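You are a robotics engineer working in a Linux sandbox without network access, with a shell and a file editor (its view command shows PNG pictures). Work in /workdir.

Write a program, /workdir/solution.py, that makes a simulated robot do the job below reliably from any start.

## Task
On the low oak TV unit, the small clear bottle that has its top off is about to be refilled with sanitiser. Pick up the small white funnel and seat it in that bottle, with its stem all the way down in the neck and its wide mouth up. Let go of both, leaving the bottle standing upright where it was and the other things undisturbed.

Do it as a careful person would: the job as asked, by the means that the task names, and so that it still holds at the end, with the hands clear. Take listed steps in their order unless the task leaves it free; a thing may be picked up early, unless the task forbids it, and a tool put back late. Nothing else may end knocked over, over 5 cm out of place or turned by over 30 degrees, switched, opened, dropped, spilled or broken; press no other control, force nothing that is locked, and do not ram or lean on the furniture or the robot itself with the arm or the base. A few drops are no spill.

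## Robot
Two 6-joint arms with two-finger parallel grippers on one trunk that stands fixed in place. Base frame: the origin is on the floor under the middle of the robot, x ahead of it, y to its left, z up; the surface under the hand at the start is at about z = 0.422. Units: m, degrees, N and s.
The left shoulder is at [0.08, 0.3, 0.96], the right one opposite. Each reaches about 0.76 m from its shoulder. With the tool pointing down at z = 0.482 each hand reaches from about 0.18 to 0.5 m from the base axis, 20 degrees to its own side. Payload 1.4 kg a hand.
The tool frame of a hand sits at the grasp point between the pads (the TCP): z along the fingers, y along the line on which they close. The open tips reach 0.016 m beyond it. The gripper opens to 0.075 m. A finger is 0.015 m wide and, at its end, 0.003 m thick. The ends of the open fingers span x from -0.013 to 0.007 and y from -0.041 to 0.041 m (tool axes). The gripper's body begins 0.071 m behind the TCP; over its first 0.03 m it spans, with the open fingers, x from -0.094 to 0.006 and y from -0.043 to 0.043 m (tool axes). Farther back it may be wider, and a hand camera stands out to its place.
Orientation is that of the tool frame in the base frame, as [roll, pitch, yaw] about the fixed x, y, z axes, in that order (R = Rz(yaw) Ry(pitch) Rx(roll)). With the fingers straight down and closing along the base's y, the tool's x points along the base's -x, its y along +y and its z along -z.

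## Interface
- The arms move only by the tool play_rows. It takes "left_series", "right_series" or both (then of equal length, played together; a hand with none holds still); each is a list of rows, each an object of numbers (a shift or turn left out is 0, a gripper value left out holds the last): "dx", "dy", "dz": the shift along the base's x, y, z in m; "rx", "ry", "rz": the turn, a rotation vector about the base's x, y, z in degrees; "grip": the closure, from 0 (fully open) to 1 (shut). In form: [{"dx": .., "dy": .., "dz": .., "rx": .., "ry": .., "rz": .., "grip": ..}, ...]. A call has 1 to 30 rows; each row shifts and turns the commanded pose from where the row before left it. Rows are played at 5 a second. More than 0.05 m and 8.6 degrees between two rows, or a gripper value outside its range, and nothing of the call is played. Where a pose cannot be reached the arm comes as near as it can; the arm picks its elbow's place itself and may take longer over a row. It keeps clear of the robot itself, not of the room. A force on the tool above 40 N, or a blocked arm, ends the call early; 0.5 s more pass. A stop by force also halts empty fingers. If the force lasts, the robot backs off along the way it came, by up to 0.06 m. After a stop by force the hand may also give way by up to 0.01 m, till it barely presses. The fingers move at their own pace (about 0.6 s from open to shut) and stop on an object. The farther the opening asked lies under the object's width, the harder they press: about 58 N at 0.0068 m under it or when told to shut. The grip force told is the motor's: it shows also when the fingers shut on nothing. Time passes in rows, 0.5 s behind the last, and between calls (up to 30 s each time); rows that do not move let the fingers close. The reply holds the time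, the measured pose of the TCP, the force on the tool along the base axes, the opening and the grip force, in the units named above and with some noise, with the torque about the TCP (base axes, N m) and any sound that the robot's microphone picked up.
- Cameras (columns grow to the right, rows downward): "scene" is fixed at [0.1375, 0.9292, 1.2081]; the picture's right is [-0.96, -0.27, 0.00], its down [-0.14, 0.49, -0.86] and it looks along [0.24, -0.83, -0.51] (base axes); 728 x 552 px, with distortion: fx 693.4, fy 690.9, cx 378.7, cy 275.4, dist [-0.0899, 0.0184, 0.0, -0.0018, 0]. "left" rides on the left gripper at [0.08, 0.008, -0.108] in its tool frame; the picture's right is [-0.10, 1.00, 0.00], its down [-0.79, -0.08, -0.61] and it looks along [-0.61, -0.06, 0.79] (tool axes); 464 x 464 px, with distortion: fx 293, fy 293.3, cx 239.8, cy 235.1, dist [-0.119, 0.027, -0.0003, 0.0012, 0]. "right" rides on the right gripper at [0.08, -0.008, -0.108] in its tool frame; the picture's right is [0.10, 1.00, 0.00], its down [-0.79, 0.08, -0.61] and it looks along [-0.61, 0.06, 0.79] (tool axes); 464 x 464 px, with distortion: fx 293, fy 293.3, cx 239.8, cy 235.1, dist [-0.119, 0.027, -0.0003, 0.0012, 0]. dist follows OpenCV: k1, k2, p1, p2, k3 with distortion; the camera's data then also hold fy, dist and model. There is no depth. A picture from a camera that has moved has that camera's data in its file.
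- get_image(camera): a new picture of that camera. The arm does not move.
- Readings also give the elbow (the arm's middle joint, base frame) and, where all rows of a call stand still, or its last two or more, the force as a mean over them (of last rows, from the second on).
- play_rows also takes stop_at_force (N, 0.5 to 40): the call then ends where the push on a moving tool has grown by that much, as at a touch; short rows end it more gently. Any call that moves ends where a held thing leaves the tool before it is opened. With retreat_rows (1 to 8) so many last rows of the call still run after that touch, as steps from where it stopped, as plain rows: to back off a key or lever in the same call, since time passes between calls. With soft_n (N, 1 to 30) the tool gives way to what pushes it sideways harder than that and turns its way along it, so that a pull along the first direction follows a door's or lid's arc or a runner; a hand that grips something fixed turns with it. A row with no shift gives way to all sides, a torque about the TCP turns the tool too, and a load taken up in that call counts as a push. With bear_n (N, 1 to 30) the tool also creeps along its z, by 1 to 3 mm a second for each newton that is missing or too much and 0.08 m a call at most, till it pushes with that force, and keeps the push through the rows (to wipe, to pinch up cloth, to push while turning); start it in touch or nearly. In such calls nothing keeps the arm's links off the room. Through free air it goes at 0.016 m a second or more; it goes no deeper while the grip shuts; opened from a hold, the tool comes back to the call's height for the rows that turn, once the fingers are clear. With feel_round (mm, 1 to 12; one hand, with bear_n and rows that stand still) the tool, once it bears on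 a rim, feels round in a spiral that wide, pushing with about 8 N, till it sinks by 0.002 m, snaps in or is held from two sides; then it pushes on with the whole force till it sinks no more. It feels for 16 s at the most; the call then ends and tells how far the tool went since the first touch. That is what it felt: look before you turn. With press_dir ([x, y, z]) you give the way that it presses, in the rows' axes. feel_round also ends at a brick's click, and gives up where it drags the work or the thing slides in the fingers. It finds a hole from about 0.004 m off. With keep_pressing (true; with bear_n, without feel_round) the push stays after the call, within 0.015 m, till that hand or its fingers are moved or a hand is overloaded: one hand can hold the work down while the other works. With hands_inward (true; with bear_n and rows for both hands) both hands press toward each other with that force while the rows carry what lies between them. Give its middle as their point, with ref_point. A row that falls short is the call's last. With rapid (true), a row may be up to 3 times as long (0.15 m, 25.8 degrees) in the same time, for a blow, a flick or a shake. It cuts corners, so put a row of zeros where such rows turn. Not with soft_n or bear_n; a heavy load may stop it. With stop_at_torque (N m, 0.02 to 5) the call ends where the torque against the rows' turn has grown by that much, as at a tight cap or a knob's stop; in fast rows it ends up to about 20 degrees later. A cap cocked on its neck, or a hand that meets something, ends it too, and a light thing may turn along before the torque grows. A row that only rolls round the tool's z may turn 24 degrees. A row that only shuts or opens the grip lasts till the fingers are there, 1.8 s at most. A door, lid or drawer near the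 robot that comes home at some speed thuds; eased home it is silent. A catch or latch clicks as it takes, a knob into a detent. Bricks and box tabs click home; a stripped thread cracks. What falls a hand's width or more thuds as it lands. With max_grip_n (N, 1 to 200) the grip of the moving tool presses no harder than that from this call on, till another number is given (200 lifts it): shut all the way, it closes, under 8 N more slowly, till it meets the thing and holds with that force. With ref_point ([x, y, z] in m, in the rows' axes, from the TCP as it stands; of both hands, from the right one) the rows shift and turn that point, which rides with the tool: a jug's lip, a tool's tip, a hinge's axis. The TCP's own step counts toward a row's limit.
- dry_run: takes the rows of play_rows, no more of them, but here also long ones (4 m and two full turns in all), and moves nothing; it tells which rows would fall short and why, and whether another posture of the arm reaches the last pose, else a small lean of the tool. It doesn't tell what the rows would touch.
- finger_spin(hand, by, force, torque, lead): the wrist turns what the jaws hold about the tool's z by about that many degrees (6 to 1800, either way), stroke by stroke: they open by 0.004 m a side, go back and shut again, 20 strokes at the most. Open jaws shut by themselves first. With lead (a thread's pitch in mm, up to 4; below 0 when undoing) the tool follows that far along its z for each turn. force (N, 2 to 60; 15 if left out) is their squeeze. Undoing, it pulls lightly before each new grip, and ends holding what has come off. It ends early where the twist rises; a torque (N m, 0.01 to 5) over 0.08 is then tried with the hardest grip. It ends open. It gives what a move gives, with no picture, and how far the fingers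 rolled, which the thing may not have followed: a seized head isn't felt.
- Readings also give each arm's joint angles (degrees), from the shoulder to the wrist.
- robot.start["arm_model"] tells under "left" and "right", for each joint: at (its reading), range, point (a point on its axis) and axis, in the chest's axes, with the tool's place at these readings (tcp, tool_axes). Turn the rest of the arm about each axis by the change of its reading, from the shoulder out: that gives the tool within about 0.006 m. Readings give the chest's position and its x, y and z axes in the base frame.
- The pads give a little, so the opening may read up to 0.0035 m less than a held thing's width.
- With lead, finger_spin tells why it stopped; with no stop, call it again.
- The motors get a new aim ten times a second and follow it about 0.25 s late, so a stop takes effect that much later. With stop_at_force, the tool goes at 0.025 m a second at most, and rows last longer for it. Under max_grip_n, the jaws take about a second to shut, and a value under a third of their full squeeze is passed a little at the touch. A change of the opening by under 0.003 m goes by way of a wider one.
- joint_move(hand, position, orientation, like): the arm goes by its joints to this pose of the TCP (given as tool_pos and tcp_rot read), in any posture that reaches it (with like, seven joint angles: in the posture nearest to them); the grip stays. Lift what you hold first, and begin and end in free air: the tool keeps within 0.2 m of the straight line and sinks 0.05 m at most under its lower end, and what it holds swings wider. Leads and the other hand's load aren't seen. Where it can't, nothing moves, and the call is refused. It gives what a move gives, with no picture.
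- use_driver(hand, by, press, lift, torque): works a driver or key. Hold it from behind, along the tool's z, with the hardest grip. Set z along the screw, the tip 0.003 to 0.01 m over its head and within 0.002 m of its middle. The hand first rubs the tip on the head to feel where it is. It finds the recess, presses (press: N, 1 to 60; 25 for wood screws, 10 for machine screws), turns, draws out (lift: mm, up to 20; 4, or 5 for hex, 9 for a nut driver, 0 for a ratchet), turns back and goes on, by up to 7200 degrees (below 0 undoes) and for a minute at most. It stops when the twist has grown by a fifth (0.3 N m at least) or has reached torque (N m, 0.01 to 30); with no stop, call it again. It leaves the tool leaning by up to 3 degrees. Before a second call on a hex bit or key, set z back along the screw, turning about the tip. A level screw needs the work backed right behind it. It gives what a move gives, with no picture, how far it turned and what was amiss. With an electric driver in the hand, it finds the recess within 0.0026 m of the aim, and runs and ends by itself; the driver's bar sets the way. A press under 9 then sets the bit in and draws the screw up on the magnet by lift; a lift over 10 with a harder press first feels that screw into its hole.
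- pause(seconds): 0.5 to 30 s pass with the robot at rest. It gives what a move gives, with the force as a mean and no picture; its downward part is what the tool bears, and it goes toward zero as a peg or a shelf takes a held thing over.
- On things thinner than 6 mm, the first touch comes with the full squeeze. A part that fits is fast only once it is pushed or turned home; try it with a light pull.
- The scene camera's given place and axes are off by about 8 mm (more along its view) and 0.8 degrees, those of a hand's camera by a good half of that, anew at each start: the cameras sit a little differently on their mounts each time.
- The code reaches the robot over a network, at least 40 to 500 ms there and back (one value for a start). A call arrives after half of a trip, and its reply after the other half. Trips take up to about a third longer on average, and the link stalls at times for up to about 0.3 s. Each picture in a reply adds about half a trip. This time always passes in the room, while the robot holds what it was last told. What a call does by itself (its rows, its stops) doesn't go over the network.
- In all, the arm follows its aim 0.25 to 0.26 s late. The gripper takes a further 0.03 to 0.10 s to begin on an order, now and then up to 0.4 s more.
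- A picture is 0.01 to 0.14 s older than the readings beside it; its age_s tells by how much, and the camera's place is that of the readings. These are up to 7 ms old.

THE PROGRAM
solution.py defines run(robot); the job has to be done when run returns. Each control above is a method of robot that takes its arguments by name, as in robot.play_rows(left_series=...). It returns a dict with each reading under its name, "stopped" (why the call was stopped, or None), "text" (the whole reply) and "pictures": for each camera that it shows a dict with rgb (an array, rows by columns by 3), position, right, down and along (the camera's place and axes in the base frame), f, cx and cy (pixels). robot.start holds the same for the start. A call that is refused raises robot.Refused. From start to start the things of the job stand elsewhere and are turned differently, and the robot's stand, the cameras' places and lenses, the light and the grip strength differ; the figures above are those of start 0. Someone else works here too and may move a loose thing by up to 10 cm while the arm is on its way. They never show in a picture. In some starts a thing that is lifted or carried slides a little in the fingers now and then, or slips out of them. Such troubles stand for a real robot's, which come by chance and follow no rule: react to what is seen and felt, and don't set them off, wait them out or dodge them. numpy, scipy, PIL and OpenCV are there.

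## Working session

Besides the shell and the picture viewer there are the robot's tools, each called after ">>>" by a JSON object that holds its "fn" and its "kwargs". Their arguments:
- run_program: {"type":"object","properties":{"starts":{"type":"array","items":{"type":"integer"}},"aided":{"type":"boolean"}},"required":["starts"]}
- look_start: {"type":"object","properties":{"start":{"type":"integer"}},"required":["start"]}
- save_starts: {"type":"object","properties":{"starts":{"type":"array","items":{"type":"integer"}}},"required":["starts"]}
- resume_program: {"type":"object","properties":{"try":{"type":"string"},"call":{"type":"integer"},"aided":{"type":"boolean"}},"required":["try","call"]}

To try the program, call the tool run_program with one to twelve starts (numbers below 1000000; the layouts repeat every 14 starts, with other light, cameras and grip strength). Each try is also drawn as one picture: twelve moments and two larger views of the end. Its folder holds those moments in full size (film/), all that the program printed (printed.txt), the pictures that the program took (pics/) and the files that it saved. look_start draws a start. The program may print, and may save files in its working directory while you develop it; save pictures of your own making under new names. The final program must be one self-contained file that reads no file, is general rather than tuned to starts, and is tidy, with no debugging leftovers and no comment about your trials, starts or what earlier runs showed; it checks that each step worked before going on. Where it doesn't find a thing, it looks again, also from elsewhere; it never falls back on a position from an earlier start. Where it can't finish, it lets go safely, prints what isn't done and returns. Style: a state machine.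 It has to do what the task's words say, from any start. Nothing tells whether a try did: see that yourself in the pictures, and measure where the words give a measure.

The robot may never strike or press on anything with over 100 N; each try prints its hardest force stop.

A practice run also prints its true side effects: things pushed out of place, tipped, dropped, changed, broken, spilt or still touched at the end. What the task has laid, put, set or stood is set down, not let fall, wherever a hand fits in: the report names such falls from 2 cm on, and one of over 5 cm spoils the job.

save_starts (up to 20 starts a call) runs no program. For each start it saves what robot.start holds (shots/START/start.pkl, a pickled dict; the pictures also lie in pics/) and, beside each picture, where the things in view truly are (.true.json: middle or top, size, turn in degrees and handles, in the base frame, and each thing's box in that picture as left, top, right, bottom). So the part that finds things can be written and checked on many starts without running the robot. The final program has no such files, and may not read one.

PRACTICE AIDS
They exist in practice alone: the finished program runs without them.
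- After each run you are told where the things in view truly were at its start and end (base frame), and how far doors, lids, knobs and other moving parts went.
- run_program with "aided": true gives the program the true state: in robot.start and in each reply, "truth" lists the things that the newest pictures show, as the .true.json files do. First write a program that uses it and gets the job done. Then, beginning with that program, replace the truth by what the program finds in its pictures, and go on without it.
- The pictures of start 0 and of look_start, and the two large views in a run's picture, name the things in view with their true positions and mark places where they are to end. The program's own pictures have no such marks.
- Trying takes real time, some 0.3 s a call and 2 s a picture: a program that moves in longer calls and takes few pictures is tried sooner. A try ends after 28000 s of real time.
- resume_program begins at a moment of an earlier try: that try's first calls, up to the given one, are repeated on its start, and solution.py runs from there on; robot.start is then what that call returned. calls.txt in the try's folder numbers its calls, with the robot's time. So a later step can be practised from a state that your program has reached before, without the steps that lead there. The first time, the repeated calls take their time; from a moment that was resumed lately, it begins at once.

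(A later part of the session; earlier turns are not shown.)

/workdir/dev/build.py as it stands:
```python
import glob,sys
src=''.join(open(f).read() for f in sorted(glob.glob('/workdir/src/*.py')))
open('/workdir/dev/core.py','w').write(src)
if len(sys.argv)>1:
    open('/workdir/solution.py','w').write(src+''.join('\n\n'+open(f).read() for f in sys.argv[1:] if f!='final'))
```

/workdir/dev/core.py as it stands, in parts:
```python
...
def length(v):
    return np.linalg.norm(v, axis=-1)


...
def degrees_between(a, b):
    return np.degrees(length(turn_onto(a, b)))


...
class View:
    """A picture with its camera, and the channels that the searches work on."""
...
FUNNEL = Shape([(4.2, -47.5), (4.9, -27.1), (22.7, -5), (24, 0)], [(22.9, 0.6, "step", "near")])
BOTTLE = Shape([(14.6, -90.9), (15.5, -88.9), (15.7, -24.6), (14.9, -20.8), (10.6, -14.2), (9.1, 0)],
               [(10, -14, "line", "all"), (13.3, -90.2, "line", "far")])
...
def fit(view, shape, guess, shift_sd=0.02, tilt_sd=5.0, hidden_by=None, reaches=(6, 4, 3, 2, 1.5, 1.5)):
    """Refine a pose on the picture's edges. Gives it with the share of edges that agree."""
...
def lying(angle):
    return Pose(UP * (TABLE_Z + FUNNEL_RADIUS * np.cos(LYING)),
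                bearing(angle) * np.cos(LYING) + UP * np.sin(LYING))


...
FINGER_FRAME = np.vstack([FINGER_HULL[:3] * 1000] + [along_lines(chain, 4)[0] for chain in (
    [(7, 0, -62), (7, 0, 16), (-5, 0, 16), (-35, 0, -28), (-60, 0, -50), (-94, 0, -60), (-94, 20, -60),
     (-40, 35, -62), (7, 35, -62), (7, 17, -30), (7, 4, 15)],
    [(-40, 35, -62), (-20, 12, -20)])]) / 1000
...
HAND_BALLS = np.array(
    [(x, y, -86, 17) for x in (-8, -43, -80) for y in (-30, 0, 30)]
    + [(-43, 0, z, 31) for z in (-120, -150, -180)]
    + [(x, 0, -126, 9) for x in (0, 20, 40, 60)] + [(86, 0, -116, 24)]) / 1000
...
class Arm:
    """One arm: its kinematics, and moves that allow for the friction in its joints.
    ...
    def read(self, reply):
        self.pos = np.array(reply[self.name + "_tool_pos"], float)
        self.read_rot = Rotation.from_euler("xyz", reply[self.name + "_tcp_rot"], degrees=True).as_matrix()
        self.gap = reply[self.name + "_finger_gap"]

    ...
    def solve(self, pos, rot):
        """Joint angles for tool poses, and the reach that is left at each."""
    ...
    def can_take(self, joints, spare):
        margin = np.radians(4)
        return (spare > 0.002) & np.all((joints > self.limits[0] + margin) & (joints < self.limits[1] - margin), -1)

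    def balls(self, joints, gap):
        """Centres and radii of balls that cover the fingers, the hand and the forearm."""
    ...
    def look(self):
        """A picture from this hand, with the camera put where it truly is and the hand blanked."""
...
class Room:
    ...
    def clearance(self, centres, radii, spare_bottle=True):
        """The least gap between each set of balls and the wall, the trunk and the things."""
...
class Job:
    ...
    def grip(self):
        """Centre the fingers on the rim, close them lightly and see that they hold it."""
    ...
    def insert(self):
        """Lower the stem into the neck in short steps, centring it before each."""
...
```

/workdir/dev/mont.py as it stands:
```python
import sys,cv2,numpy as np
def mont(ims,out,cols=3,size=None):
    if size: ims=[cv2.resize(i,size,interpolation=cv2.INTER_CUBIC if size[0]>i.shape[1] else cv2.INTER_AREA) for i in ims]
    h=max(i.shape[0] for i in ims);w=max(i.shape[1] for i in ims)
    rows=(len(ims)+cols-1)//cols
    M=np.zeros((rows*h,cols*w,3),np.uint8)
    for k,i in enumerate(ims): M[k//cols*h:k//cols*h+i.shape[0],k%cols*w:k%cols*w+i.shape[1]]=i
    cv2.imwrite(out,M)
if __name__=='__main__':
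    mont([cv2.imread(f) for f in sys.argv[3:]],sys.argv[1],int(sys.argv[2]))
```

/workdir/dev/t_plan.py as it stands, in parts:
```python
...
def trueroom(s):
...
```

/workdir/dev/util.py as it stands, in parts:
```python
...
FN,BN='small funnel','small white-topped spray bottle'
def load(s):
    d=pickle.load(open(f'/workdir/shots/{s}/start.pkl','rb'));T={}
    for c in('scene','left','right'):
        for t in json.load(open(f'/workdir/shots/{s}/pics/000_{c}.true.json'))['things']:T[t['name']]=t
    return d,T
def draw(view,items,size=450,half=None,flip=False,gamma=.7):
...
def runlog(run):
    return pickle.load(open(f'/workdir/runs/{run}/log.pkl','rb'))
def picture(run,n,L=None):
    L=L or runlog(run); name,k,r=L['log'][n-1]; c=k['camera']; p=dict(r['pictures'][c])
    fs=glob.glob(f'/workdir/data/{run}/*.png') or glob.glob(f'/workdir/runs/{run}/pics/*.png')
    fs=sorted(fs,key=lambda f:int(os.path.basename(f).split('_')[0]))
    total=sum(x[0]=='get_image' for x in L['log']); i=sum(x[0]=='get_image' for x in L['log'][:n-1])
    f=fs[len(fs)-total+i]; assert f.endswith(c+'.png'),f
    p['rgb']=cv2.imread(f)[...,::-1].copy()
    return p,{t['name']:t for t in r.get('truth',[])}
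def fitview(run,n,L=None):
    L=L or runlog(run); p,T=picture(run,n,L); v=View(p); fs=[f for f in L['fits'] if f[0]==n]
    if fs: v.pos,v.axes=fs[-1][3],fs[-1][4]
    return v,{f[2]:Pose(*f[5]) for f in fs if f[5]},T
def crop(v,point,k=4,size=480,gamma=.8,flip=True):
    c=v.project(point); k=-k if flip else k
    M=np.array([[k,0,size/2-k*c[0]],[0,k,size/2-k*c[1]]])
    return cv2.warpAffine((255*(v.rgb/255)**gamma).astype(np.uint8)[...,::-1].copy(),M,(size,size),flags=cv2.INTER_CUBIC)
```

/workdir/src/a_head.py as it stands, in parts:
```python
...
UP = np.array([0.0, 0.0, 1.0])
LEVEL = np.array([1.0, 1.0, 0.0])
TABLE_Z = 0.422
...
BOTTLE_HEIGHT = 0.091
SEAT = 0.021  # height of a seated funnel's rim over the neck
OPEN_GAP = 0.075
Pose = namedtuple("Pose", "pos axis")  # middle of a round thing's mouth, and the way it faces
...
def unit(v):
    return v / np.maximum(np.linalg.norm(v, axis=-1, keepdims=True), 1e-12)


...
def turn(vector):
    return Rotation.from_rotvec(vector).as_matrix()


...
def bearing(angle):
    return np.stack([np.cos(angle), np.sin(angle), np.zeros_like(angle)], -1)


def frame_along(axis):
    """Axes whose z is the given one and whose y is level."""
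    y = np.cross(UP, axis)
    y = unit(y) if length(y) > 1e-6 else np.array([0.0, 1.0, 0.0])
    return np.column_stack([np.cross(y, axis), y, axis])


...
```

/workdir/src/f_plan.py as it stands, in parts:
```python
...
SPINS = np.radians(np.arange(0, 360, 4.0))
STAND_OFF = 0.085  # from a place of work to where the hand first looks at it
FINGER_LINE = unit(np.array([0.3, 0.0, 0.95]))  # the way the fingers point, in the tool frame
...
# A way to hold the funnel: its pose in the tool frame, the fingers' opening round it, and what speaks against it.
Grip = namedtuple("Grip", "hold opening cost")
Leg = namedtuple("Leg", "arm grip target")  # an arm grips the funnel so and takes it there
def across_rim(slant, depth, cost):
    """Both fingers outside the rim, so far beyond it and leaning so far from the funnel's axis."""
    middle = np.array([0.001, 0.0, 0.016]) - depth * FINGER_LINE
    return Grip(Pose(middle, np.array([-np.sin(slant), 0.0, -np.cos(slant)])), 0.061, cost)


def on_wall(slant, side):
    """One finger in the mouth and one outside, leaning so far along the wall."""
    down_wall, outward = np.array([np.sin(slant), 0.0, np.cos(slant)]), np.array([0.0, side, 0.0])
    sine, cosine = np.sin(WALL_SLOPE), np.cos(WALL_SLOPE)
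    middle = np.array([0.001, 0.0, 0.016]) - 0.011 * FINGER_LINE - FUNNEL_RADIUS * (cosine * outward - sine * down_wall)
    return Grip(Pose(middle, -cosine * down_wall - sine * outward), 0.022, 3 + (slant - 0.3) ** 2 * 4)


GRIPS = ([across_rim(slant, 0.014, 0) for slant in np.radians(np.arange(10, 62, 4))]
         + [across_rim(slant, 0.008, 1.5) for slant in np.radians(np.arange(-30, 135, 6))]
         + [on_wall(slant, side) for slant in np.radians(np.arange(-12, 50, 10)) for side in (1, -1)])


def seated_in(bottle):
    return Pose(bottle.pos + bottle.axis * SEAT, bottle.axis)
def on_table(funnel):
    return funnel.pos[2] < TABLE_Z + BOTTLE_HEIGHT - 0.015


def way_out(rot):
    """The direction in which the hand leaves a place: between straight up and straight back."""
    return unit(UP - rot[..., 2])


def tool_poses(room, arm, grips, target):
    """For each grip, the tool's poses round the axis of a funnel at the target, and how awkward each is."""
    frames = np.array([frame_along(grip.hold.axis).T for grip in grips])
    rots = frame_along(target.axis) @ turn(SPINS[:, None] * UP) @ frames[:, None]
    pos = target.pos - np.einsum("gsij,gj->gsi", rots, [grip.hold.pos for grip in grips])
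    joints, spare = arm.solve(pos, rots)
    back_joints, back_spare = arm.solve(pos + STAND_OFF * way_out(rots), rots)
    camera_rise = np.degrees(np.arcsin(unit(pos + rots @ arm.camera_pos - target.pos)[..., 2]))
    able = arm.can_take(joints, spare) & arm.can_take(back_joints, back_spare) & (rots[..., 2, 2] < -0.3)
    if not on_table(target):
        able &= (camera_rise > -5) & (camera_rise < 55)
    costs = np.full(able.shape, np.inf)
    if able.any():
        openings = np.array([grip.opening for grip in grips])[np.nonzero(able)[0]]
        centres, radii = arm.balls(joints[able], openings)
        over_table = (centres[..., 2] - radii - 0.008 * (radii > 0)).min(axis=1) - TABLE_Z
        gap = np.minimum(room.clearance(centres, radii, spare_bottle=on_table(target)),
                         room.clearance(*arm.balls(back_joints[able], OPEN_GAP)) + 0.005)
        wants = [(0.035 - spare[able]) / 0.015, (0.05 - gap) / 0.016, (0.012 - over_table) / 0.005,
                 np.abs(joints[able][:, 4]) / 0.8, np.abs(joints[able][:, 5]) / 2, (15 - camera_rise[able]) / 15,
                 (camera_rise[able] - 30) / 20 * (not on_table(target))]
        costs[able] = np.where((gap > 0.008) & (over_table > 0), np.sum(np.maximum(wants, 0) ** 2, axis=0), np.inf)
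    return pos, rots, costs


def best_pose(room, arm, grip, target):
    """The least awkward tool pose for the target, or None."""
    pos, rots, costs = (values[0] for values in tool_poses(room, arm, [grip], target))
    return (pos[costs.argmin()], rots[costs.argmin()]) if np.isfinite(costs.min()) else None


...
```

```bash
cd /workdir && python3 - <<'E'
import sys;sys.path.insert(0,'dev')
from util import *
for d in sorted(glob.glob('runs/*')):
    if not os.path.exists(d+'/log.pkl'): continue
    L=runlog(os.path.basename(d)); 
    if not isinstance(L,dict): continue
    last=None;seq=[]
    for n,(name,k,r) in enumerate(L['log']):
        for t in r.get('truth',[]):
            if t['name']==FN:
                c=np.array(t['centre'])
                if c[2]<.45 and (last is None or length(c-last)>.01): seq.append((n+1,(c*1000).round().tolist(),t['tilt'],t['yaw'])); last=c
    print(d,seq[:5])
from t_plan import trueroom
room,arms=trueroom(0)
for a in arms: print(a.base*1000,a.links*1000,a.wrist*1000,np.degrees(a.limits))
E
```

```text
runs/005_start0 [(1, [536.0, 137.0, 445.0], 0, -7.0), (14, [495.0, 76.0, 435.0], 67, -11.0)]
runs/006_start0 [(1, [536.0, 137.0, 445.0], 0, -7.0)]
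runs/006_start1 [(1, [474.0, 52.0, 445.0], 0, 33.0)]
runs/006_start4 [(1, [589.0, 190.0, 445.0], 0, -132.0), (14, [682.0, 146.0, 435.0], 67, -96.0)]
runs/006_start5 [(1, [444.0, 35.0, 445.0], 0, 91.0), (16, [388.0, -47.0, 435.0], 67, 102.0)]
runs/006_start6 [(1, [473.0, 64.0, 445.0], 0, 59.0), (14, [439.0, -4.0, 435.0], 67, 35.0)]
runs/006_start7 [(1, [602.0, 188.0, 445.0], 0, -130.0), (179, [488.0, -30.0, 435.0], 67, 151.0)]
runs/008_start0 [(1, [536.0, 137.0, 445.0], 0, -7.0)]
runs/008_start10 [(1, [545.0, 70.0, 445.0], 0, 173.0)]
runs/008_start12 [(1, [412.0, 25.0, 445.0], 0, 106.0)]
runs/008_start13 [(1, [504.0, 22.0, 445.0], 0, 142.0), (19, [480.0, -47.0, 435.0], 66, -99.0)]
runs/008_start2 [(1, [530.0, 112.0, 445.0], 0, 147.0), (18, [470.0, 62.0, 435.0], 67, 84.0), (60, [445.0, 34.0, 446.0], 6, 24.0)]
runs/008_start6 [(1, [473.0, 64.0, 445.0], 0, 59.0)]
[ 60.1 300.1 960. ] [ 20.  264.  252.3  74. ] [ -44.     0.  -166.3] [[-173.   -88.   -11.7  -74.2  -88.  -118. ]
 [ 148.   118.   161.3  101.8   88.   118. ]]
[  60.1 -299.9  960. ] [ 20.  264.  252.2  73.9] [ -44.1    0.1 -166.3] [[-148.   -88.   -11.8  -74.2  -88.  -118. ]
 [ 173.   118.   161.2  101.8   88.   118. ]]
```

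```bash
cd /workdir && python3 - <<'E'
import re
p='src/f_plan.py'; s=open(p).read()
s=s.replace('''Grip = namedtuple("Grip", "hold opening cost")''','''Grip = namedtuple("Grip", "hold opening cost seats")''')
s=s.replace('''-np.cos(slant)])), 0.061, cost)''','''-np.cos(slant)])), 0.061, cost, True)''')
s=s.replace('''0.022, 3 + (slant - 0.3) ** 2 * 4)
''','''0.022, 3 + (slant - 0.3) ** 2 * 4, True)


def on_stem(slant):
    """Both fingertips on the stem."""
    axis = np.array([-np.sin(slant), 0.0, -np.cos(slant)])
    return Grip(Pose(np.array([0.001, 0.0, 0.016]) - 0.0045 * FINGER_LINE + 0.035 * axis, axis), 0.019, 4, False)
''')
s=s.replace('''for side in (1, -1)])

''','''for side in (1, -1)]
         + [on_stem(slant) for slant in np.radians(np.arange(100, 285, 12))])

''',1)
a=s.index('def tool_poses'); b=s.index('def best_pose')
s=s[:a]+'''def tool_poses(room, arm, grips, target, spins=SPINS):
    """For each grip, the tool's poses round the axis of a funnel at the target, and how awkward each is."""
    frames = np.array([frame_along(grip.hold.axis).T for grip in grips])
    rots = frame_along(target.axis) @ turn(spins[:, None] * UP) @ frames[:, None]
    pos = target.pos - np.einsum("gsij,gj->gsi", rots, [grip.hold.pos for grip in grips])
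    openings = np.array([[grip.opening] for grip in grips])
    upward = rots[..., 2, :]
    fingers = (upward * [1, 0, 1]) @ FINGER_FRAME.T - np.abs(upward[..., 1:2]) * (FINGER_FRAME[:, 1] + openings[..., None] / 2)
    body = upward @ HAND_BALLS[:, :3].T - HAND_BALLS[:, 3] - 0.008
    over_table = pos[..., 2] + np.minimum(fingers.min(axis=-1), body.min(axis=-1)) - TABLE_Z
    camera_rise = np.degrees(np.arcsin(unit(pos + rots @ arm.camera_pos - target.pos)[..., 2]))
    able = (over_table > 0) & (upward[..., 2] < -0.3)
    if not on_table(target):
        able &= (camera_rise > -5) & (camera_rise < 55) & np.array([[grip.seats] for grip in grips])
    joints, spare = arm.solve(pos[able], rots[able])
    back_joints, back_spare = arm.solve(pos[able] + STAND_OFF * way_out(rots[able]), rots[able])
    reached = arm.can_take(joints, spare) & arm.can_take(back_joints, back_spare)
    able[able] = reached
    costs = np.full(able.shape, np.inf)
    if able.any():
        joints, spare, rise = joints[reached], spare[reached], camera_rise[able]
        gap = np.minimum(room.clearance(*arm.balls(joints, openings[np.nonzero(able)[0], 0]), on_table(target)),
                         room.clearance(*arm.balls(back_joints[reached], OPEN_GAP)) + 0.005)
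        wants = [(0.035 - spare) / 0.015, (0.05 - gap) / 0.016, (0.012 - over_table[able]) / 0.005,
                 np.abs(joints[:, 4]) / 0.8, np.abs(joints[:, 5]) / 2, (15 - rise) / 15,
                 (rise - 30) / 20 * (not on_table(target))]
        costs[able] = np.where(gap > 0.008, np.sum(np.maximum(wants, 0) ** 2, axis=0), np.inf)
    return pos, rots, costs


'''+s[b:]
open(p,'w').write(s)
E
sed -i 's/^SEAT = 0.021/SEAT = 0.025/' src/a_head.py
python3 dev/build.py
cat > dev/t_cov.py <<'E'
from t_plan import *
def cases(per=25,seed=0):
    rng=np.random.default_rng(seed)
    for s in range(14):
        room,arms=trueroom(s); aw,w=room.wall; k=0; F0=room.funnel.pos*LEVEL
        while k<per:
            p=F0+bearing(rng.uniform(0,6.28))*rng.uniform(.06,.105)
            if p@aw<w-.335 or min(length((p-q)*LEVEL) for q in [t.top for t in room.posts]+[room.bottle.pos])<.055: continue
            k+=1; L=lying(rng.uniform(0,6.28)); yield s,room,arms,Pose(L.pos+p+.02*L.axis*LEVEL,L.axis)
KIND=np.array(['A' if g.opening>.03 else 'B' if g.seats else 'C' for g in GRIPS])
if __name__=='__main__':
    out=[];t=time.time()
    for s,room,arms,F in cases():
        d=min(length((F.pos-.02*F.axis-a.base)*LEVEL) for a in arms)
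        c=np.min([tool_poses(room,a,GRIPS,F)[2].min(1) for a in arms],axis=0)
        out.append([s,d]+[c[KIND==k].min() for k in 'ABC'])
    print((time.time()-t)/len(out))
    out=np.array(out); np.set_printoptions(precision=2)
    f=lambda o:(np.isfinite(o[:,2:]).mean(0),np.isfinite(o[:,2:4]).any(1).mean().round(2),np.isfinite(o[:,2:]).any(1).mean().round(2),np.median(o[:,2:].min(1)).round(1))
    print('all',*f(out))
    for lo in np.arange(.3,.68,.03):
        m=(out[:,1]>lo)&(out[:,1]<=lo+.03)
        if m.any(): print('%.2f'%lo,m.sum(),*f(out[m]))
    for s in range(14): print(s,np.isfinite(out[out[:,0]==s][:,2:]).any(1).mean(),end='; ')
E
cd dev && python3 t_cov.py
```

```text
0.018035505839756556
all [0.65 0.47 0.27] 0.7 0.72 2.0
0.33 1 [1. 1. 0.] 1.0 1.0 0.1
0.36 6 [1.   0.67 0.33] 1.0 1.0 3.5
0.39 9 [1.   0.78 0.56] 1.0 1.0 0.1
0.42 35 [0.91 0.66 0.54] 0.94 0.97 0.6
0.45 52 [0.96 0.65 0.44] 0.98 0.98 0.2
0.48 59 [0.95 0.53 0.46] 0.95 0.95 0.5
0.51 65 [0.8  0.52 0.2 ] 0.86 0.86 1.9
0.54 43 [0.42 0.44 0.12] 0.49 0.6 6.3
0.57 42 [0.05 0.31 0.  ] 0.31 0.31 inf
0.60 30 [0. 0. 0.] 0.0 0.0 inf
0.63 8 [0. 0. 0.] 0.0 0.0 inf
0 0.64; 1 0.88; 2 0.88; 3 0.44; 4 0.56; 5 1.0; 6 0.96; 7 0.32; 8 1.0; 9 0.36; 10 0.4; 11 0.96; 12 1.0; 13 0.68; 
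```

```bash
cd /workdir && awk '/== insert/{n++} n==1' runs/008_start6/trace.txt | awk '/== choose/{exit} {print}' | sed 's/follow move/mv/; s/ TB\[414, -107\] t0//' | cut -c1-150 | head -90
```

```text
== insert call 28 t=78 left [415.9 -74.3 610.8] gap 46.8 held [-2.8 -0.5 -0.5]<yaw 180 tilt 135>
  mv [-3.4 -41.0 -21.9] miss [-0.2 0.2 0.5] jm [-0.0 -0.2 0.2 -0.1 0.1 -0.1] lag [-0.1 0.9 -0.7 0.5 0.2 -0.1]
  #30 track F 0.61 [411.4 -116.2 591.8][-0.5 -0.4] d[-0.1 -0.2 -0.1]  TF[412, -108, 572] t3
  #30 track B 0.79 [412.8 -116.3 511.3][0.1 0.2] d[1.0 0.5 -1.0]  TF[412, -108, 572] t3
  insert height 0.058 miss [-1.1 0.4 33.1]
  mv [1.5 0.1 -17.6] miss [0.8 -1.2 0.3] jm [-0.1 0.0 -0.1 -0.3 0.3 -0.1] lag [0.3 0.8 -0.5 0.2 -0.7 -0.0]
  #32 track F 0.63 [413.9 -114.1 575.2][-0.9 -0.2] d[0.2 2.6 0.3]  TF[413, -111, 555] t3
  #32 track B 0.77 [414.8 -114.7 511.2][-0.0 0.2] d[2.0 1.7 -0.1]  TF[413, -111, 555] t3
  insert height 0.042 miss [-0.2 0.7 16.5]
  mv [0.0 -0.0 -11.0] miss [0.6 -0.3 0.9] jm [0.1 -0.0 -0.2 0.2 -0.2 0.0] lag [0.2 0.8 -0.4 -0.2 -0.3 -0.1]
  drift miss [0.3 0.2 6.4]
  #34 track F 0.64 [414.0 -117.3 564.6][-0.3 -0.1] d[-0.3 -3.1 -0.4]  TF[413, -111, 545] t3
  #34 track B 0.78 [414.9 -114.5 511.0][-0.0 0.5] d[0.1 0.2 -0.2]  TF[413, -111, 545] t3
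  insert height 0.032 miss [-0.6 -2.8 6.1]
  mv [0.5 2.2 -1.3] miss [-0.9 -0.3 0.5] jm [0.0 0.0 -0.2 0.4 -0.3 -0.1] lag [0.2 0.8 -0.3 0.1 0.2 0.1]
  mv [1.0 0.2 -0.2] miss [0.8 -0.3 -0.0] jm [0.0 0.1 -0.0 -0.2 0.1 -0.0] lag [0.2 0.7 -0.2 0.2 0.1 0.1]
  mv [-0.8 0.4 -0.2] miss [0.5 -0.5 0.3] jm [0.0 0.1 -0.2 0.0 -0.1 0.1] lag [0.2 0.7 -0.1 0.3 -0.1 -0.0]
  mv [-0.4 0.5 -0.3] miss [-1.0 0.5 -0.5] jm [-0.0 0.0 -0.0 0.2 0.1 -0.1] lag [0.2 0.7 -0.1 0.0 -0.1 0.1]
  mv [0.9 -0.6 0.3] miss [-0.4 0.5 -0.7] jm [0.0 0.2 -0.3 0.4 -0.1 0.0] lag [0.2 0.5 0.3 -0.4 0.3 0.0]
  mv [0.5 -0.5 0.3] miss [0.4 -0.3 -0.4] jm [0.0 -0.0 0.4 -0.9 -0.0 -0.1] lag [0.2 0.5 -0.3 0.6 0.3 0.2]
  #41 track F 0.62 [415.8 -115.1 563.0][-0.4 -0.7] d[0.1 -0.1 -0.0]  TF[415, -108, 543] t3
  #41 track B 0.84 [415.0 -114.3 511.6][-0.1 0.3] d[0.2 0.2 0.6]  TF[415, -108, 543] t3
  insert height 0.032 miss [1.1 -0.2 3.9]
  mv [0.0 -0.0 -7.4] miss [-0.7 -0.5 -0.8] jm [-0.1 0.2 -0.3 0.2 -0.1 -0.0] lag [0.2 0.6 -0.1 -0.0 0.2 0.2]
  drift miss [0.3 -0.8 -0.0]
  mv [-0.3 0.6 -0.3] miss [0.5 -0.4 0.2] jm [0.0 0.0 -0.0 -0.1 -0.1 0.0] lag [0.1 0.5 -0.1 0.2 0.3 0.2]
  mv [-0.4 0.5 -0.3] miss [0.4 -0.5 0.3] jm [0.0 0.0 0.0 -0.2 -0.0 0.0] lag [0.1 0.5 -0.1 0.3 0.3 0.2]
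  mv [-0.4 0.5 -0.3] miss [0.4 -0.5 0.3] jm [0.0 0.0 0.0 -0.2 -0.0 0.0] lag [0.1 0.5 -0.1 0.4 0.3 0.2]
  mv [-0.4 0.5 -0.3] miss [-0.8 0.5 0.2] jm [-0.0 0.0 -0.4 0.9 -0.0 0.1] lag [0.2 0.5 0.3 -0.6 0.3 0.1]
  mv [0.8 -0.7 0.4] miss [-0.8 0.7 -0.4] jm [0.0 0.0 0.0 0.3 -0.0 0.0] lag [0.2 0.5 0.1 -0.3 0.3 0.1]
  mv [0.8 -0.7 0.4] miss [-0.6 0.8 -0.4] jm [0.0 -0.0 0.0 0.2 0.0 -0.1] lag [0.1 0.5 0.1 -0.4 0.3 0.2]
  #49 track F 0.64 [414.6 -110.2 555.3][-0.6 -1.4] d[0.3 3.8 0.6]  TF[414, -107, 535] t4
  #49 track B 0.87 [414.2 -114.4 511.1][-0.1 0.2] d[-0.8 -0.1 -0.5]  TF[414, -107, 535] t4
  insert height 0.023 miss [0.9 5.3 0.1]
  mv [-0.8 -4.2 2.4] miss [0.7 -0.8 -0.0] jm [-0.0 0.1 -0.3 -0.1 0.0 -0.0] lag [0.2 0.5 0.1 -0.2 -0.5 0.2]
  mv [-0.7 0.6 -0.4] miss [-1.3 -0.7 -0.5] jm [-0.1 0.0 0.3 -0.5 -0.2 -0.1] lag [0.3 0.5 -0.2 0.5 -0.3 0.2]
  mv [1.1 0.7 -0.5] miss [0.4 0.5 0.3] jm [0.2 0.0 -0.1 0.1 -0.3 0.1] lag [0.1 0.5 -0.2 0.2 0.4 0.1]
  #53 track F 0.66 [413.6 -117.3 556.5][0.1 0.9] d[-0.4 -3.7 -0.3]  TF[413, -111, 537] t2 TB[413, -107] t0
  #53 track B 0.82 [414.2 -115.2 511.0][-0.4 -0.0] d[-0.1 -0.8 -0.1]  TF[413, -111, 537] t2 TB[413, -107] t0
  insert height 0.023 miss [-0.7 -2.8 0.0]
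  mv [0.5 2.3 -1.3] miss [0.5 -2.2 1.2] jm [-0.0 0.1 -0.5 0.2 -0.3 -0.0] lag [0.1 0.5 0.3 0.1 0.7 0.1]
  mv [-0.4 2.0 -1.1] miss [0.4 -1.9 0.9] jm [-0.0 0.0 -0.1 -0.4 -0.4 0.0] lag [0.2 0.5 0.2 0.5 0.9 0.1]
  mv [-0.4 1.8 -1.0] miss [0.4 -1.8 1.0] jm [0.0 0.0 0.0 -0.5 -0.4 0.0] lag [0.2 0.5 0.1 0.8 0.9 0.1]
  mv [-0.4 1.8 -1.0] miss [-0.0 -1.3 0.9] jm [-0.0 -0.0 -0.1 -0.1 -0.2 -0.0] lag [0.2 0.5 0.2 0.7 0.7 0.1]
  mv [0.0 1.2 -0.7] miss [0.5 -0.8 0.8] jm [0.1 -0.1 0.1 -0.4 -0.3 0.0] lag [0.1 0.5 -0.0 1.1 0.8 0.1]
  mv [-0.4 0.9 -0.5] miss [0.0 -1.1 0.4] jm [-0.0 -0.0 0.1 -0.4 -0.1 -0.1] lag [0.2 0.6 -0.1 1.3 0.6 0.2]
  #60 track F 0.63 [413.8 -116.1 556.4][0.2 2.4] d[-0.1 0.2 0.1]  TF[414, -110, 536] t0
  #60 track B 0.85 [414.2 -115.3 511.1][0.1 -0.0] d[0.0 -0.1 0.1]  TF[414, -110, 536] t0
  insert height 0.023 miss [-0.6 -2.7 0.1]
  mv [0.5 2.1 -1.2] miss [0.3 -1.3 0.7] jm [0.1 0.2 -0.3 -0.1 -0.8 0.1] lag [0.1 0.5 0.1 1.2 1.3 0.1]
  mv [-0.1 1.4 -0.8] miss [0.1 -1.4 0.9] jm [0.0 -0.0 0.0 -0.3 -0.4 0.0] lag [0.1 0.5 0.0 1.4 0.9 0.1]
  mv [-0.1 1.4 -0.8] miss [0.5 -1.0 0.7] jm [0.1 -0.0 0.0 -0.4 -0.3 -0.0] lag [0.1 0.5 -0.0 1.5 0.8 0.1]
  mv [-0.4 1.1 -0.6] miss [0.4 -1.1 0.6] jm [0.0 0.0 0.0 -0.3 -0.2 0.0] lag [0.1 0.5 -0.0 1.4 0.7 0.1]
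  mv [-0.4 1.1 -0.6] miss [0.4 -1.1 0.6] jm [0.0 0.0 0.0 -0.3 -0.2 0.0] lag [0.1 0.5 -0.0 1.4 0.7 0.1]
  mv [-0.4 1.1 -0.6] miss [0.5 -1.1 0.6] jm [0.0 0.0 -0.0 -0.3 -0.2 0.0] lag [0.1 0.5 0.0 1.4 0.7 0.1]
  #67 track F 0.59 [415.0 -114.9 556.2][0.4 3.1] d[0.1 -0.2 -0.0]  TF[414, -110, 536] t1
  #67 track B 0.86 [415.2 -114.7 511.0][0.0 -0.1] d[1.0 0.6 -0.2]  TF[414, -110, 536] t1
  insert height 0.023 miss [-0.5 -2.7 0.2]
  mv [0.4 2.2 -1.2] miss [-0.1 1.3 -1.0] jm [-0.0 0.1 -0.1 0.4 0.4 -0.2] lag [0.1 0.6 -0.0 0.8 0.1 0.3]
  mv [0.2 -1.3 0.7] miss [1.3 0.8 -0.6] jm [0.0 -0.0 0.1 -0.2 0.5 0.2] lag [0.1 0.6 -0.1 0.1 -0.7 0.1]
  mv [-1.4 -0.7 0.4] miss [0.9 0.4 -0.5] jm [-0.0 -0.0 0.2 -0.3 0.3 0.0] lag [0.1 0.6 -0.3 0.8 -0.8 0.1]
  mv [-0.9 -0.4 0.2] miss [0.0 1.0 -0.9] jm [-0.0 0.1 -0.3 0.5 0.3 0.1] lag [0.1 0.4 0.0 0.4 -0.8 0.0]
  mv [-0.0 -1.0 0.6] miss [1.3 -0.4 0.2] jm [-0.0 0.0 -0.1 -0.2 0.2 0.1] lag [0.1 0.4 0.1 -0.1 -0.7 -0.0]
  mv [-1.3 0.3 -0.2] miss [-1.0 1.8 -1.6] jm [-0.0 -0.1 0.5 -0.3 0.3 -0.1] lag [0.1 0.5 -0.4 0.9 -0.8 0.1]
  mv [0.0 -0.0 -5.3] miss [0.0 0.2 1.3] jm [-0.0 -0.2 0.0 0.4 0.1 -0.0] lag [0.2 0.9 -0.3 0.4 -0.6 0.1]
  drift miss [-1.0 2.6 -0.1]
  mv [0.9 -2.2 1.2] miss [1.8 -0.5 0.1] jm [-0.0 0.2 -0.6 0.3 0.4 0.1] lag [0.2 0.6 0.3 -0.4 -0.9 0.0]
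  mv [-1.7 0.4 -0.2] miss [-1.2 2.3 -1.8] jm [0.0 0.0 0.3 0.1 0.3 -0.0] lag [0.1 0.6 -0.2 0.4 -0.8 0.1]
  mv [1.1 -2.2 1.2] miss [1.2 -0.1 -0.3] jm [-0.0 0.0 -0.1 -0.2 0.4 -0.1] lag [0.2 0.6 -0.1 -0.1 -0.9 0.2]
  mv [-1.2 0.0 0.0] miss [-0.7 2.0 -1.0] jm [0.0 -0.0 0.1 0.3 0.2 0.1] lag [0.1 0.6 -0.2 0.2 -0.7 0.1]
  mv [0.7 -1.9 1.0] miss [1.9 -1.1 0.3] jm [-0.1 0.0 -0.1 -0.4 0.4 -0.1] lag [0.2 0.6 -0.1 0.2 -0.9 0.2]
  mv [-1.9 1.0 -0.5] miss [-0.1 1.3 -1.0] jm [0.1 -0.0 0.3 -0.2 0.2 -0.0] lag [0.2 0.6 -0.4 0.5 -0.7 0.2]
  #81 track F 0.75 [414.7 -112.0 547.7]<yaw 80 tilt 26> d[-0.1 -0.8 0.4]  TF[414, -114, 530] t23 TB[414, -114] t9
  #81 track B 0.92 [412.2 -129.7 512.6][-1.3 -9.4] d[-3.0 -15.0 1.7]  TF[414, -114, 530] t23 TB[414, -114] t9
  mv [-0.0 -0.0 20.0] miss [-1.1 1.7 -1.0] jm [0.1 0.0 0.2 0.2 -0.1 0.1] lag [0.1 -0.8 -0.1 -0.1 -0.4 -0.0]
  mv [0.0 -0.0 22.0] miss [0.0 0.9 -1.9] jm [0.1 0.2 0.0 -0.3 0.0 -0.0] lag [0.0 -1.0 -0.0 0.7 -0.4 0.0]
  mv [3.5 21.9 55.7] miss [0.8 -0.2 -0.7] jm [-0.0 0.2 -0.3 -0.0 0.2 -0.1] lag [0.3 -1.1 0.3 0.6 -0.7 0.6]
```

```bash
cd /workdir/dev && python3 - <<'E'
from util import *
L=runlog('008_start6'); ims=[]
for n in (28,34,49):
    v,P,T=fitview('008_start6',n,L)
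    ims.append(draw(v,[(FUNNEL,P['F'])],size=480,half=90,flip=True))
for n in (28,34,49):
    v,P,T=fitview('008_start6',n,L)
    ims.append(crop(v,P['F'].pos-.024*UP,k=480/180,gamma=1))
mont(ims,'/tmp/a.png',3)
E
```

```text
(no output)
```

View /tmp/a.png

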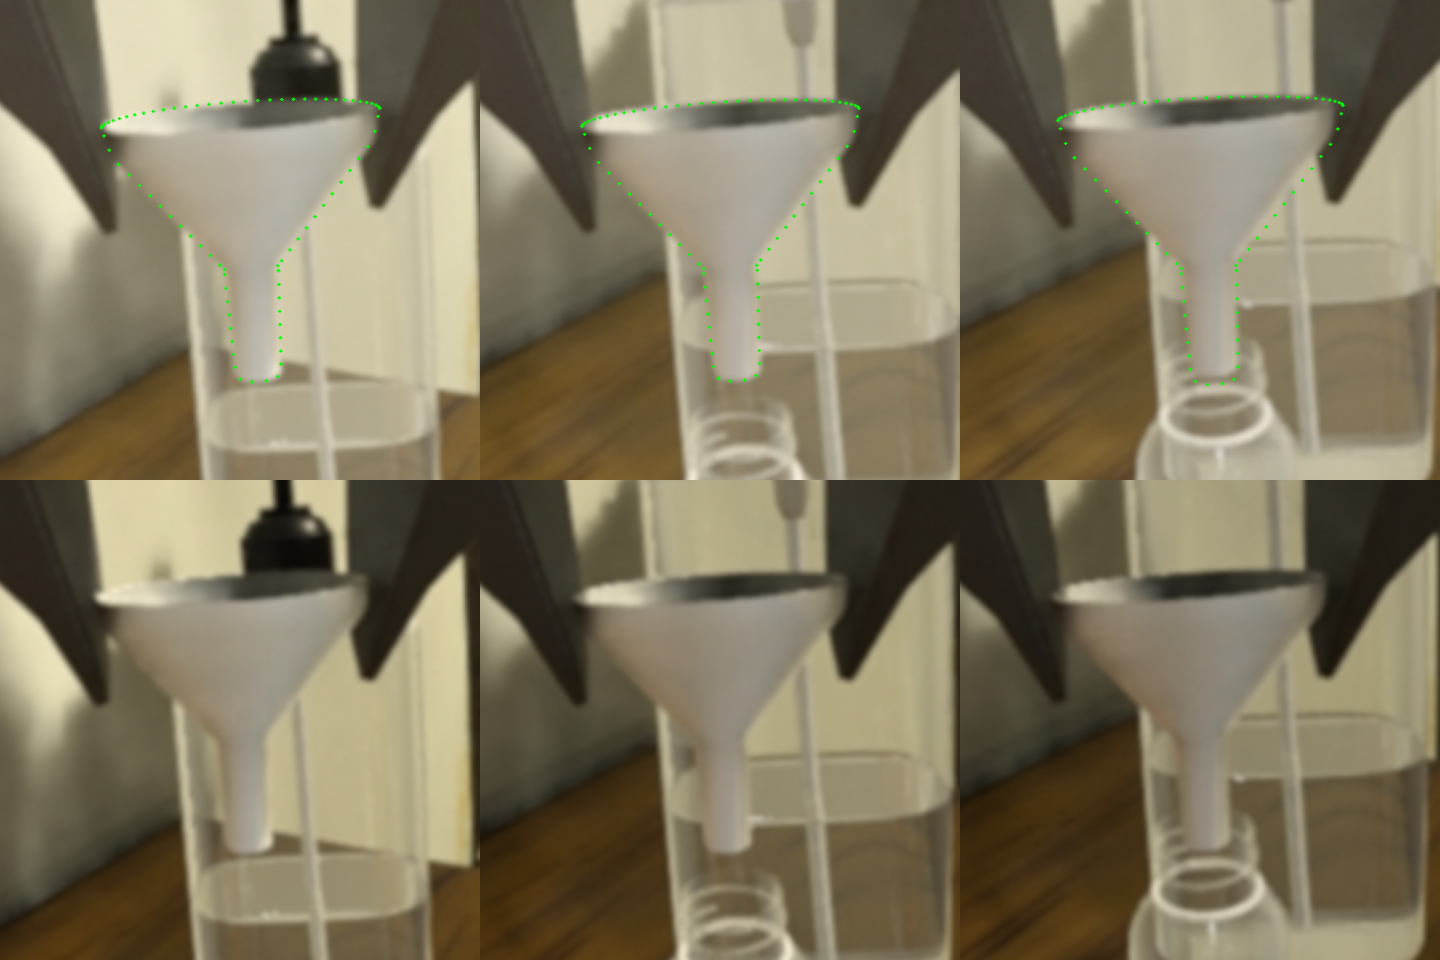

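```bash
cd /workdir/dev && cat > replay.py <<'E'
from util import *
import core
core.trace=lambda *a,**k:None
class Fake: pass
def frames(run):
    """(call, arm name, view, {shape: (expected, pose, agree)}, truth, gap) for each tracked picture"""
    cache=f'/tmp/frames_{run}.pkl'
    L=runlog(run)
    if os.path.exists(cache): rows=pickle.load(open(cache,'rb'))
    else:
        r=Fake(); r.start=dict(L['start']); r.start['pictures']={c:dict(p,rgb=np.zeros((8,8,3),np.uint8)) for c,p in L['start']['pictures'].items()}
        arms={n:Arm(r,n) for n in('left','right')}; rows=[]
        for n,(name,k,rep) in enumerate(L['log'],1):
            if name=='play_rows':
                arms['left' if 'left_series' in k else 'right'].read(rep)
            elif k['camera']!='scene':
                a=arms[k['camera']]; p,T=picture(run,n,L); r.get_image=lambda camera:{'pictures':{camera:p}}
                v=a.look(); fs=[f for f in L['fits'] if f[0]==n and f[1] in('track','find_near')]
                if fs: rows.append((n,a.name,np.packbits(v.free>.5),fs,a.gap))
        pickle.dump(rows,open(cache,'wb'))
    for n,name,free,fs,gap in rows:
        p,T=picture(run,n,L); v=View(p); v.free=np.unpackbits(free).reshape(v.free.shape).astype(np.float32); v.pos,v.axes=fs[0][3],fs[0][4]
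        yield n,name,v,{f[2]:(Pose(*f[7]),f[5] and Pose(*f[5]),f[6]) for f in fs},T,gap
E
cat > t_held.py <<'E'
from replay import *
runs=sys.argv[1:] or ['008_start0','008_start10','008_start2','008_start6','008_start12']
for run in runs:
    rows=[]
    for n,name,v,F,T,gap in frames(run):
        if gap>.05 or 'B' not in F or 'F' not in F or FN not in T or BN not in T: continue
        f=fit(v,FUNNEL,F['F'][1],.008,5.); b=fit(v,BOTTLE,F['B'][1],.008,5.,hidden_by=f[0])
        d=(f[0].pos-f[0].axis*.02375)-(b[0].pos-b[0].axis*.0455); t=np.array(T[FN]['centre'])-T[BN]['centre']
        ahead=unit((f[0].pos-v.pos)*LEVEL)
        if length(d*LEVEL)<.012: rows.append([n,f[1]*100,b[1]*100,(d-t)@ahead*1000,(d-t)@np.cross(UP,ahead)*1000,(d-t)[2]*1000,degrees_between(f[0].axis,UP)-T[FN]['tilt']])
    rows=np.array(rows); print(run,len(rows),'mean',rows[:,1:].mean(0),'sd',rows[:,1:].std(0),'minagree',rows[:,1].min().round())
    if len(runs)==1: print(rows)
E
time python3 t_held.py
```

```text
008_start0 11 mean [85.  90.5 -2.2 -0.1 -0.7 -1.8] sd [9.8 0.9 1.  0.4 0.4 0.4] minagree 65.0
008_start10 18 mean [88.8 96.1 -2.   0.1 -1.2 -1.6] sd [4.1 1.9 0.7 0.4 0.6 0.6] minagree 82.0
008_start2 17 mean [86.7 89.9 -1.4 -0.4 -1.7 -1.4] sd [5.4 2.2 0.7 0.4 0.4 0.6] minagree 80.0
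008_start6 23 mean [69.7 84.  -1.2 -0.4 -2.5  0.4] sd [7.9 4.5 1.2 0.4 0.5 1.7] minagree 58.0
008_start12 10 mean [85.  96.1  0.4 -0.  -3.3 -1.6] sd [3.  2.4 0.9 0.3 0.5 0.3] minagree 80.0
real	0m11.533s
user	0m11.544s
sys	0m0.420s
```

```bash
cd /workdir && for r in 0 10 2 6 12; do echo "# $r"; grep -B2 "drift" runs/008_start$r/trace.txt | grep -v "^--" | sed 's/follow move/mv/; s/  */ /g' | paste - - - | sed 's/\t/ |/g; s/insert height//' | cut -c1-190; done
```

```text
# 0
  0.042 miss [-0.2 0.2 13.8] | mv [0.0 0.0 -8.3] miss [1.2 0.1 1.5] jm [0.0 -0.3 0.5 -0.6 0.2 -0.0] lag [0.0 1.2 -1.1 0.1 0.1 0.0] | drift miss [1.2 0.2 7.0]
  0.032 miss [0.1 -0.5 4.8] | mv [0.0 -0.0 -8.3] miss [-0.6 0.6 -0.6] jm [0.0 -0.1 0.4 -0.4 0.1 -0.1] lag [0.1 1.2 -1.2 0.2 0.0 0.1] | drift miss [-0.4 0.1 -0.0]
  0.023 miss [-0.5 0.1 -0.0] | mv [0.0 0.0 -7.4] miss [-1.1 2.0 -1.6] jm [0.1 -0.1 0.9 -0.8 0.1 0.0] lag [0.1 1.3 -1.6 0.8 -0.0 0.1] | drift miss [-1.6 2.2 -0.0]
  0.015 miss [-0.3 -0.1 -0.0] | mv [0.0 0.0 -5.8] miss [1.3 -0.3 -0.3] jm [0.0 0.3 -0.7 0.4 0.1 0.0] lag [0.1 0.9 -0.0 -0.1 -0.1 0.1] | drift miss [0.9 -0.4 0.0]
  0.007 miss [-0.4 -0.0 -0.0] | mv [-0.0 0.0 -4.7] miss [2.6 -1.3 2.8] jm [0.1 -0.2 -0.2 0.0 -0.0 0.0] lag [-0.0 1.3 -0.1 0.2 -0.1 0.0] | drift miss [2.3 -1.4 0.0]
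# 10
  0.042 miss [-0.3 -0.6 18.0] | mv [-0.0 0.0 -12.5] miss [1.6 -1.4 0.6] jm [-0.0 0.5 -1.3 0.7 0.1 0.0] lag [0.2 0.3 0.7 -0.7 0.3 0.1] | drift miss [1.4 -2.0 6.1]
  0.032 miss [0.4 -0.1 7.9] | mv [0.0 0.0 -11.4] miss [2.0 -2.1 2.3] jm [0.0 0.1 -0.5 -0.1 -0.0 0.0] lag [0.2 0.5 0.5 0.1 0.3 -0.1] | drift miss [2.8 -2.5 -0.0]
  0.023 miss [-0.1 0.2 0.4] | mv [0.0 0.0 -11.8] miss [-3.8 4.8 -6.9] jm [0.1 0.9 -0.6 0.9 -0.0 -0.0] lag [0.1 -0.3 0.6 -0.9 0.2 0.0] | drift miss [-3.7 5.0 0.4]
 mv [-0.9 -0.1 -0.1] miss [-0.1 -0.1 -0.6] jm [0.1 0.2 -0.2 -0.1 -0.4 0.2] lag [0.0 -1.0 0.3 -0.5 0.2 -0.1] | mv [0.0 -0.0 3.9] miss [-1.3 0.5 -3.6] jm [-0.1 0.4 0.2 -0.7 0.0 -0.0] lag [0.1 
 mv [1.3 -0.6 0.7] miss [0.3 -0.0 1.5] jm [0.0 -0.0 -0.5 0.8 -0.0 -0.1] lag [0.1 -0.8 0.5 -1.3 0.4 0.1] | mv [0.0 -0.0 -4.6] miss [0.8 -0.1 1.6] jm [-0.0 -0.2 -0.0 0.3 0.2 0.1] lag [0.1 0.2 
# 2
  0.042 miss [-1.1 -0.3 13.0] | mv [-0.0 -0.0 -7.5] miss [-1.4 0.0 -0.6] jm [0.1 -0.1 0.4 -0.1 -0.2 0.0] lag [0.1 1.0 -1.0 0.3 -0.1 0.3] | drift miss [-2.7 -0.3 4.9]
 mv [2.5 1.3 2.1] miss [0.4 -0.3 0.6] jm [-0.0 -0.1 0.1 -0.1 -0.2 0.1] lag [0.0 0.4 -0.1 -0.3 0.4 -0.0] | mv [0.0 -0.0 -7.7] miss [-0.0 0.2 -0.6] jm [0.0 0.1 -0.1 -0.2 0.0 0.0] lag [0.0 0.7 
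  0.023 miss [-0.8 -0.5 -0.0] | mv [0.0 0.0 -6.4] miss [-0.5 -0.0 -0.4] jm [0.0 -0.0 0.2 -0.1 -0.1 0.1] lag [0.1 0.8 -0.9 0.3 0.3 0.0] | drift miss [-1.4 -0.6 -0.0]
  0.015 miss [-0.6 -0.9 -0.0] | mv [0.0 0.0 -6.6] miss [0.0 0.8 -0.1] jm [0.1 0.0 0.1 -0.4 -0.1 0.1] lag [0.0 0.8 -0.8 0.5 -0.0 0.1] | drift miss [-0.6 -0.1 -0.0]
  0.007 miss [-0.6 -0.5 -0.0] | mv [0.0 0.0 -4.9] miss [4.2 0.8 3.5] jm [-0.1 0.0 -0.7 -0.1 0.1 0.1] lag [0.1 0.7 -0.1 0.3 0.1 0.0] | drift miss [3.8 0.4 0.1]
# 6
  0.042 miss [-0.2 0.7 16.5] | mv [0.0 -0.0 -11.0] miss [0.6 -0.3 0.9] jm [0.1 -0.0 -0.2 0.2 -0.2 0.0] lag [0.2 0.8 -0.4 -0.2 -0.3 -0.1] | drift miss [0.3 0.2 6.4]
  0.032 miss [1.1 -0.2 3.9] | mv [0.0 -0.0 -7.4] miss [-0.7 -0.5 -0.8] jm [-0.1 0.2 -0.3 0.2 -0.1 -0.0] lag [0.2 0.6 -0.1 -0.0 0.2 0.2] | drift miss [0.3 -0.8 -0.0]
 mv [-1.3 0.3 -0.2] miss [-1.0 1.8 -1.6] jm [-0.0 -0.1 0.5 -0.3 0.3 -0.1] lag [0.1 0.5 -0.4 0.9 -0.8 0.1] | mv [0.0 -0.0 -5.3] miss [0.0 0.2 1.3] jm [-0.0 -0.2 0.0 0.4 0.1 -0.0] lag [0.2 0.9
  0.042 miss [-0.5 -0.4 13.0] | mv [0.0 0.0 -7.4] miss [-2.5 1.7 -0.8] jm [-0.0 -0.2 0.7 -0.1 -0.2 -0.0] lag [-0.1 0.9 -1.0 0.6 0.0 0.2] | drift miss [-3.3 1.4 4.7]
  0.032 miss [0.5 0.5 3.5] | mv [0.0 0.0 -6.9] miss [1.7 -1.9 0.9] jm [0.0 0.4 -1.2 0.7 -0.1 0.0] lag [-0.1 0.4 0.5 -0.5 -0.0 0.1] | drift miss [2.2 -1.4 0.1]
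 mv [-1.3 0.5 -0.2] miss [-0.1 -0.2 -0.5] jm [-0.0 0.1 0.1 -0.2 0.0 -0.1] lag [0.0 0.5 0.1 1.3 -0.4 0.1] | mv [0.0 -0.0 -8.1] miss [-3.7 3.7 -1.5] jm [0.0 -0.1 0.3 1.0 0.0 0.0] lag [0.0 0.7 
  0.015 miss [-0.1 0.2 -0.0] | mv [-0.0 0.0 -6.8] miss [-1.2 1.1 -0.9] jm [0.0 0.2 -0.3 0.6 -0.1 -0.0] lag [-0.0 0.4 0.1 -0.1 -0.4 0.1] | drift miss [-2.0 1.8 -0.2]
  0.007 miss [-0.3 0.7 -0.1] | mv [-0.0 -0.0 -4.0] miss [0.4 -0.3 1.2] jm [0.1 -0.1 0.0 0.1 -0.3 0.0] lag [-0.1 0.6 -0.0 -0.0 -0.1 0.0] | drift miss [-0.1 0.6 -0.0]
# 12
  0.042 miss [0.2 -0.6 13.8] | mv [0.0 0.0 -8.3] miss [1.3 -0.9 0.4] jm [0.0 0.0 -0.1 -0.1 0.1 0.0] lag [0.1 0.6 0.0 -0.6 0.0 0.2] | drift miss [1.7 -1.6 5.9]
  0.032 miss [0.2 -0.1 3.9] | mv [0.0 -0.0 -7.4] miss [0.5 0.1 0.8] jm [0.1 -0.1 0.1 -0.0 -0.1 0.0] lag [0.0 0.8 -0.2 -0.4 0.0 0.1] | drift miss [0.7 -0.0 -0.0]
  0.023 miss [0.2 -0.3 -0.0] | mv [0.0 0.0 -7.7] miss [-1.0 1.6 -0.4] jm [0.0 -0.0 -0.0 0.5 -0.1 0.0] lag [0.0 0.8 -0.1 -0.9 0.1 0.1] | drift miss [-1.1 1.5 0.0]
  0.015 miss [0.6 -0.5 -0.0] | mv [-0.0 0.0 -7.8] miss [-0.8 0.2 -0.0] jm [-0.1 -0.0 0.1 -0.1 0.1 -0.0] lag [0.1 0.8 -0.2 -0.3 -0.3 0.1] | drift miss [-0.2 -0.3 0.0]
  0.007 miss [0.2 0.1 -0.0] | mv [-0.0 0.0 -6.0] miss [0.0 -0.5 0.8] jm [-0.1 -0.1 0.1 0.0 0.0 0.1] lag [0.1 0.9 -0.2 -0.3 -0.3 0.1] | drift miss [0.3 -0.4 -0.0]
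```

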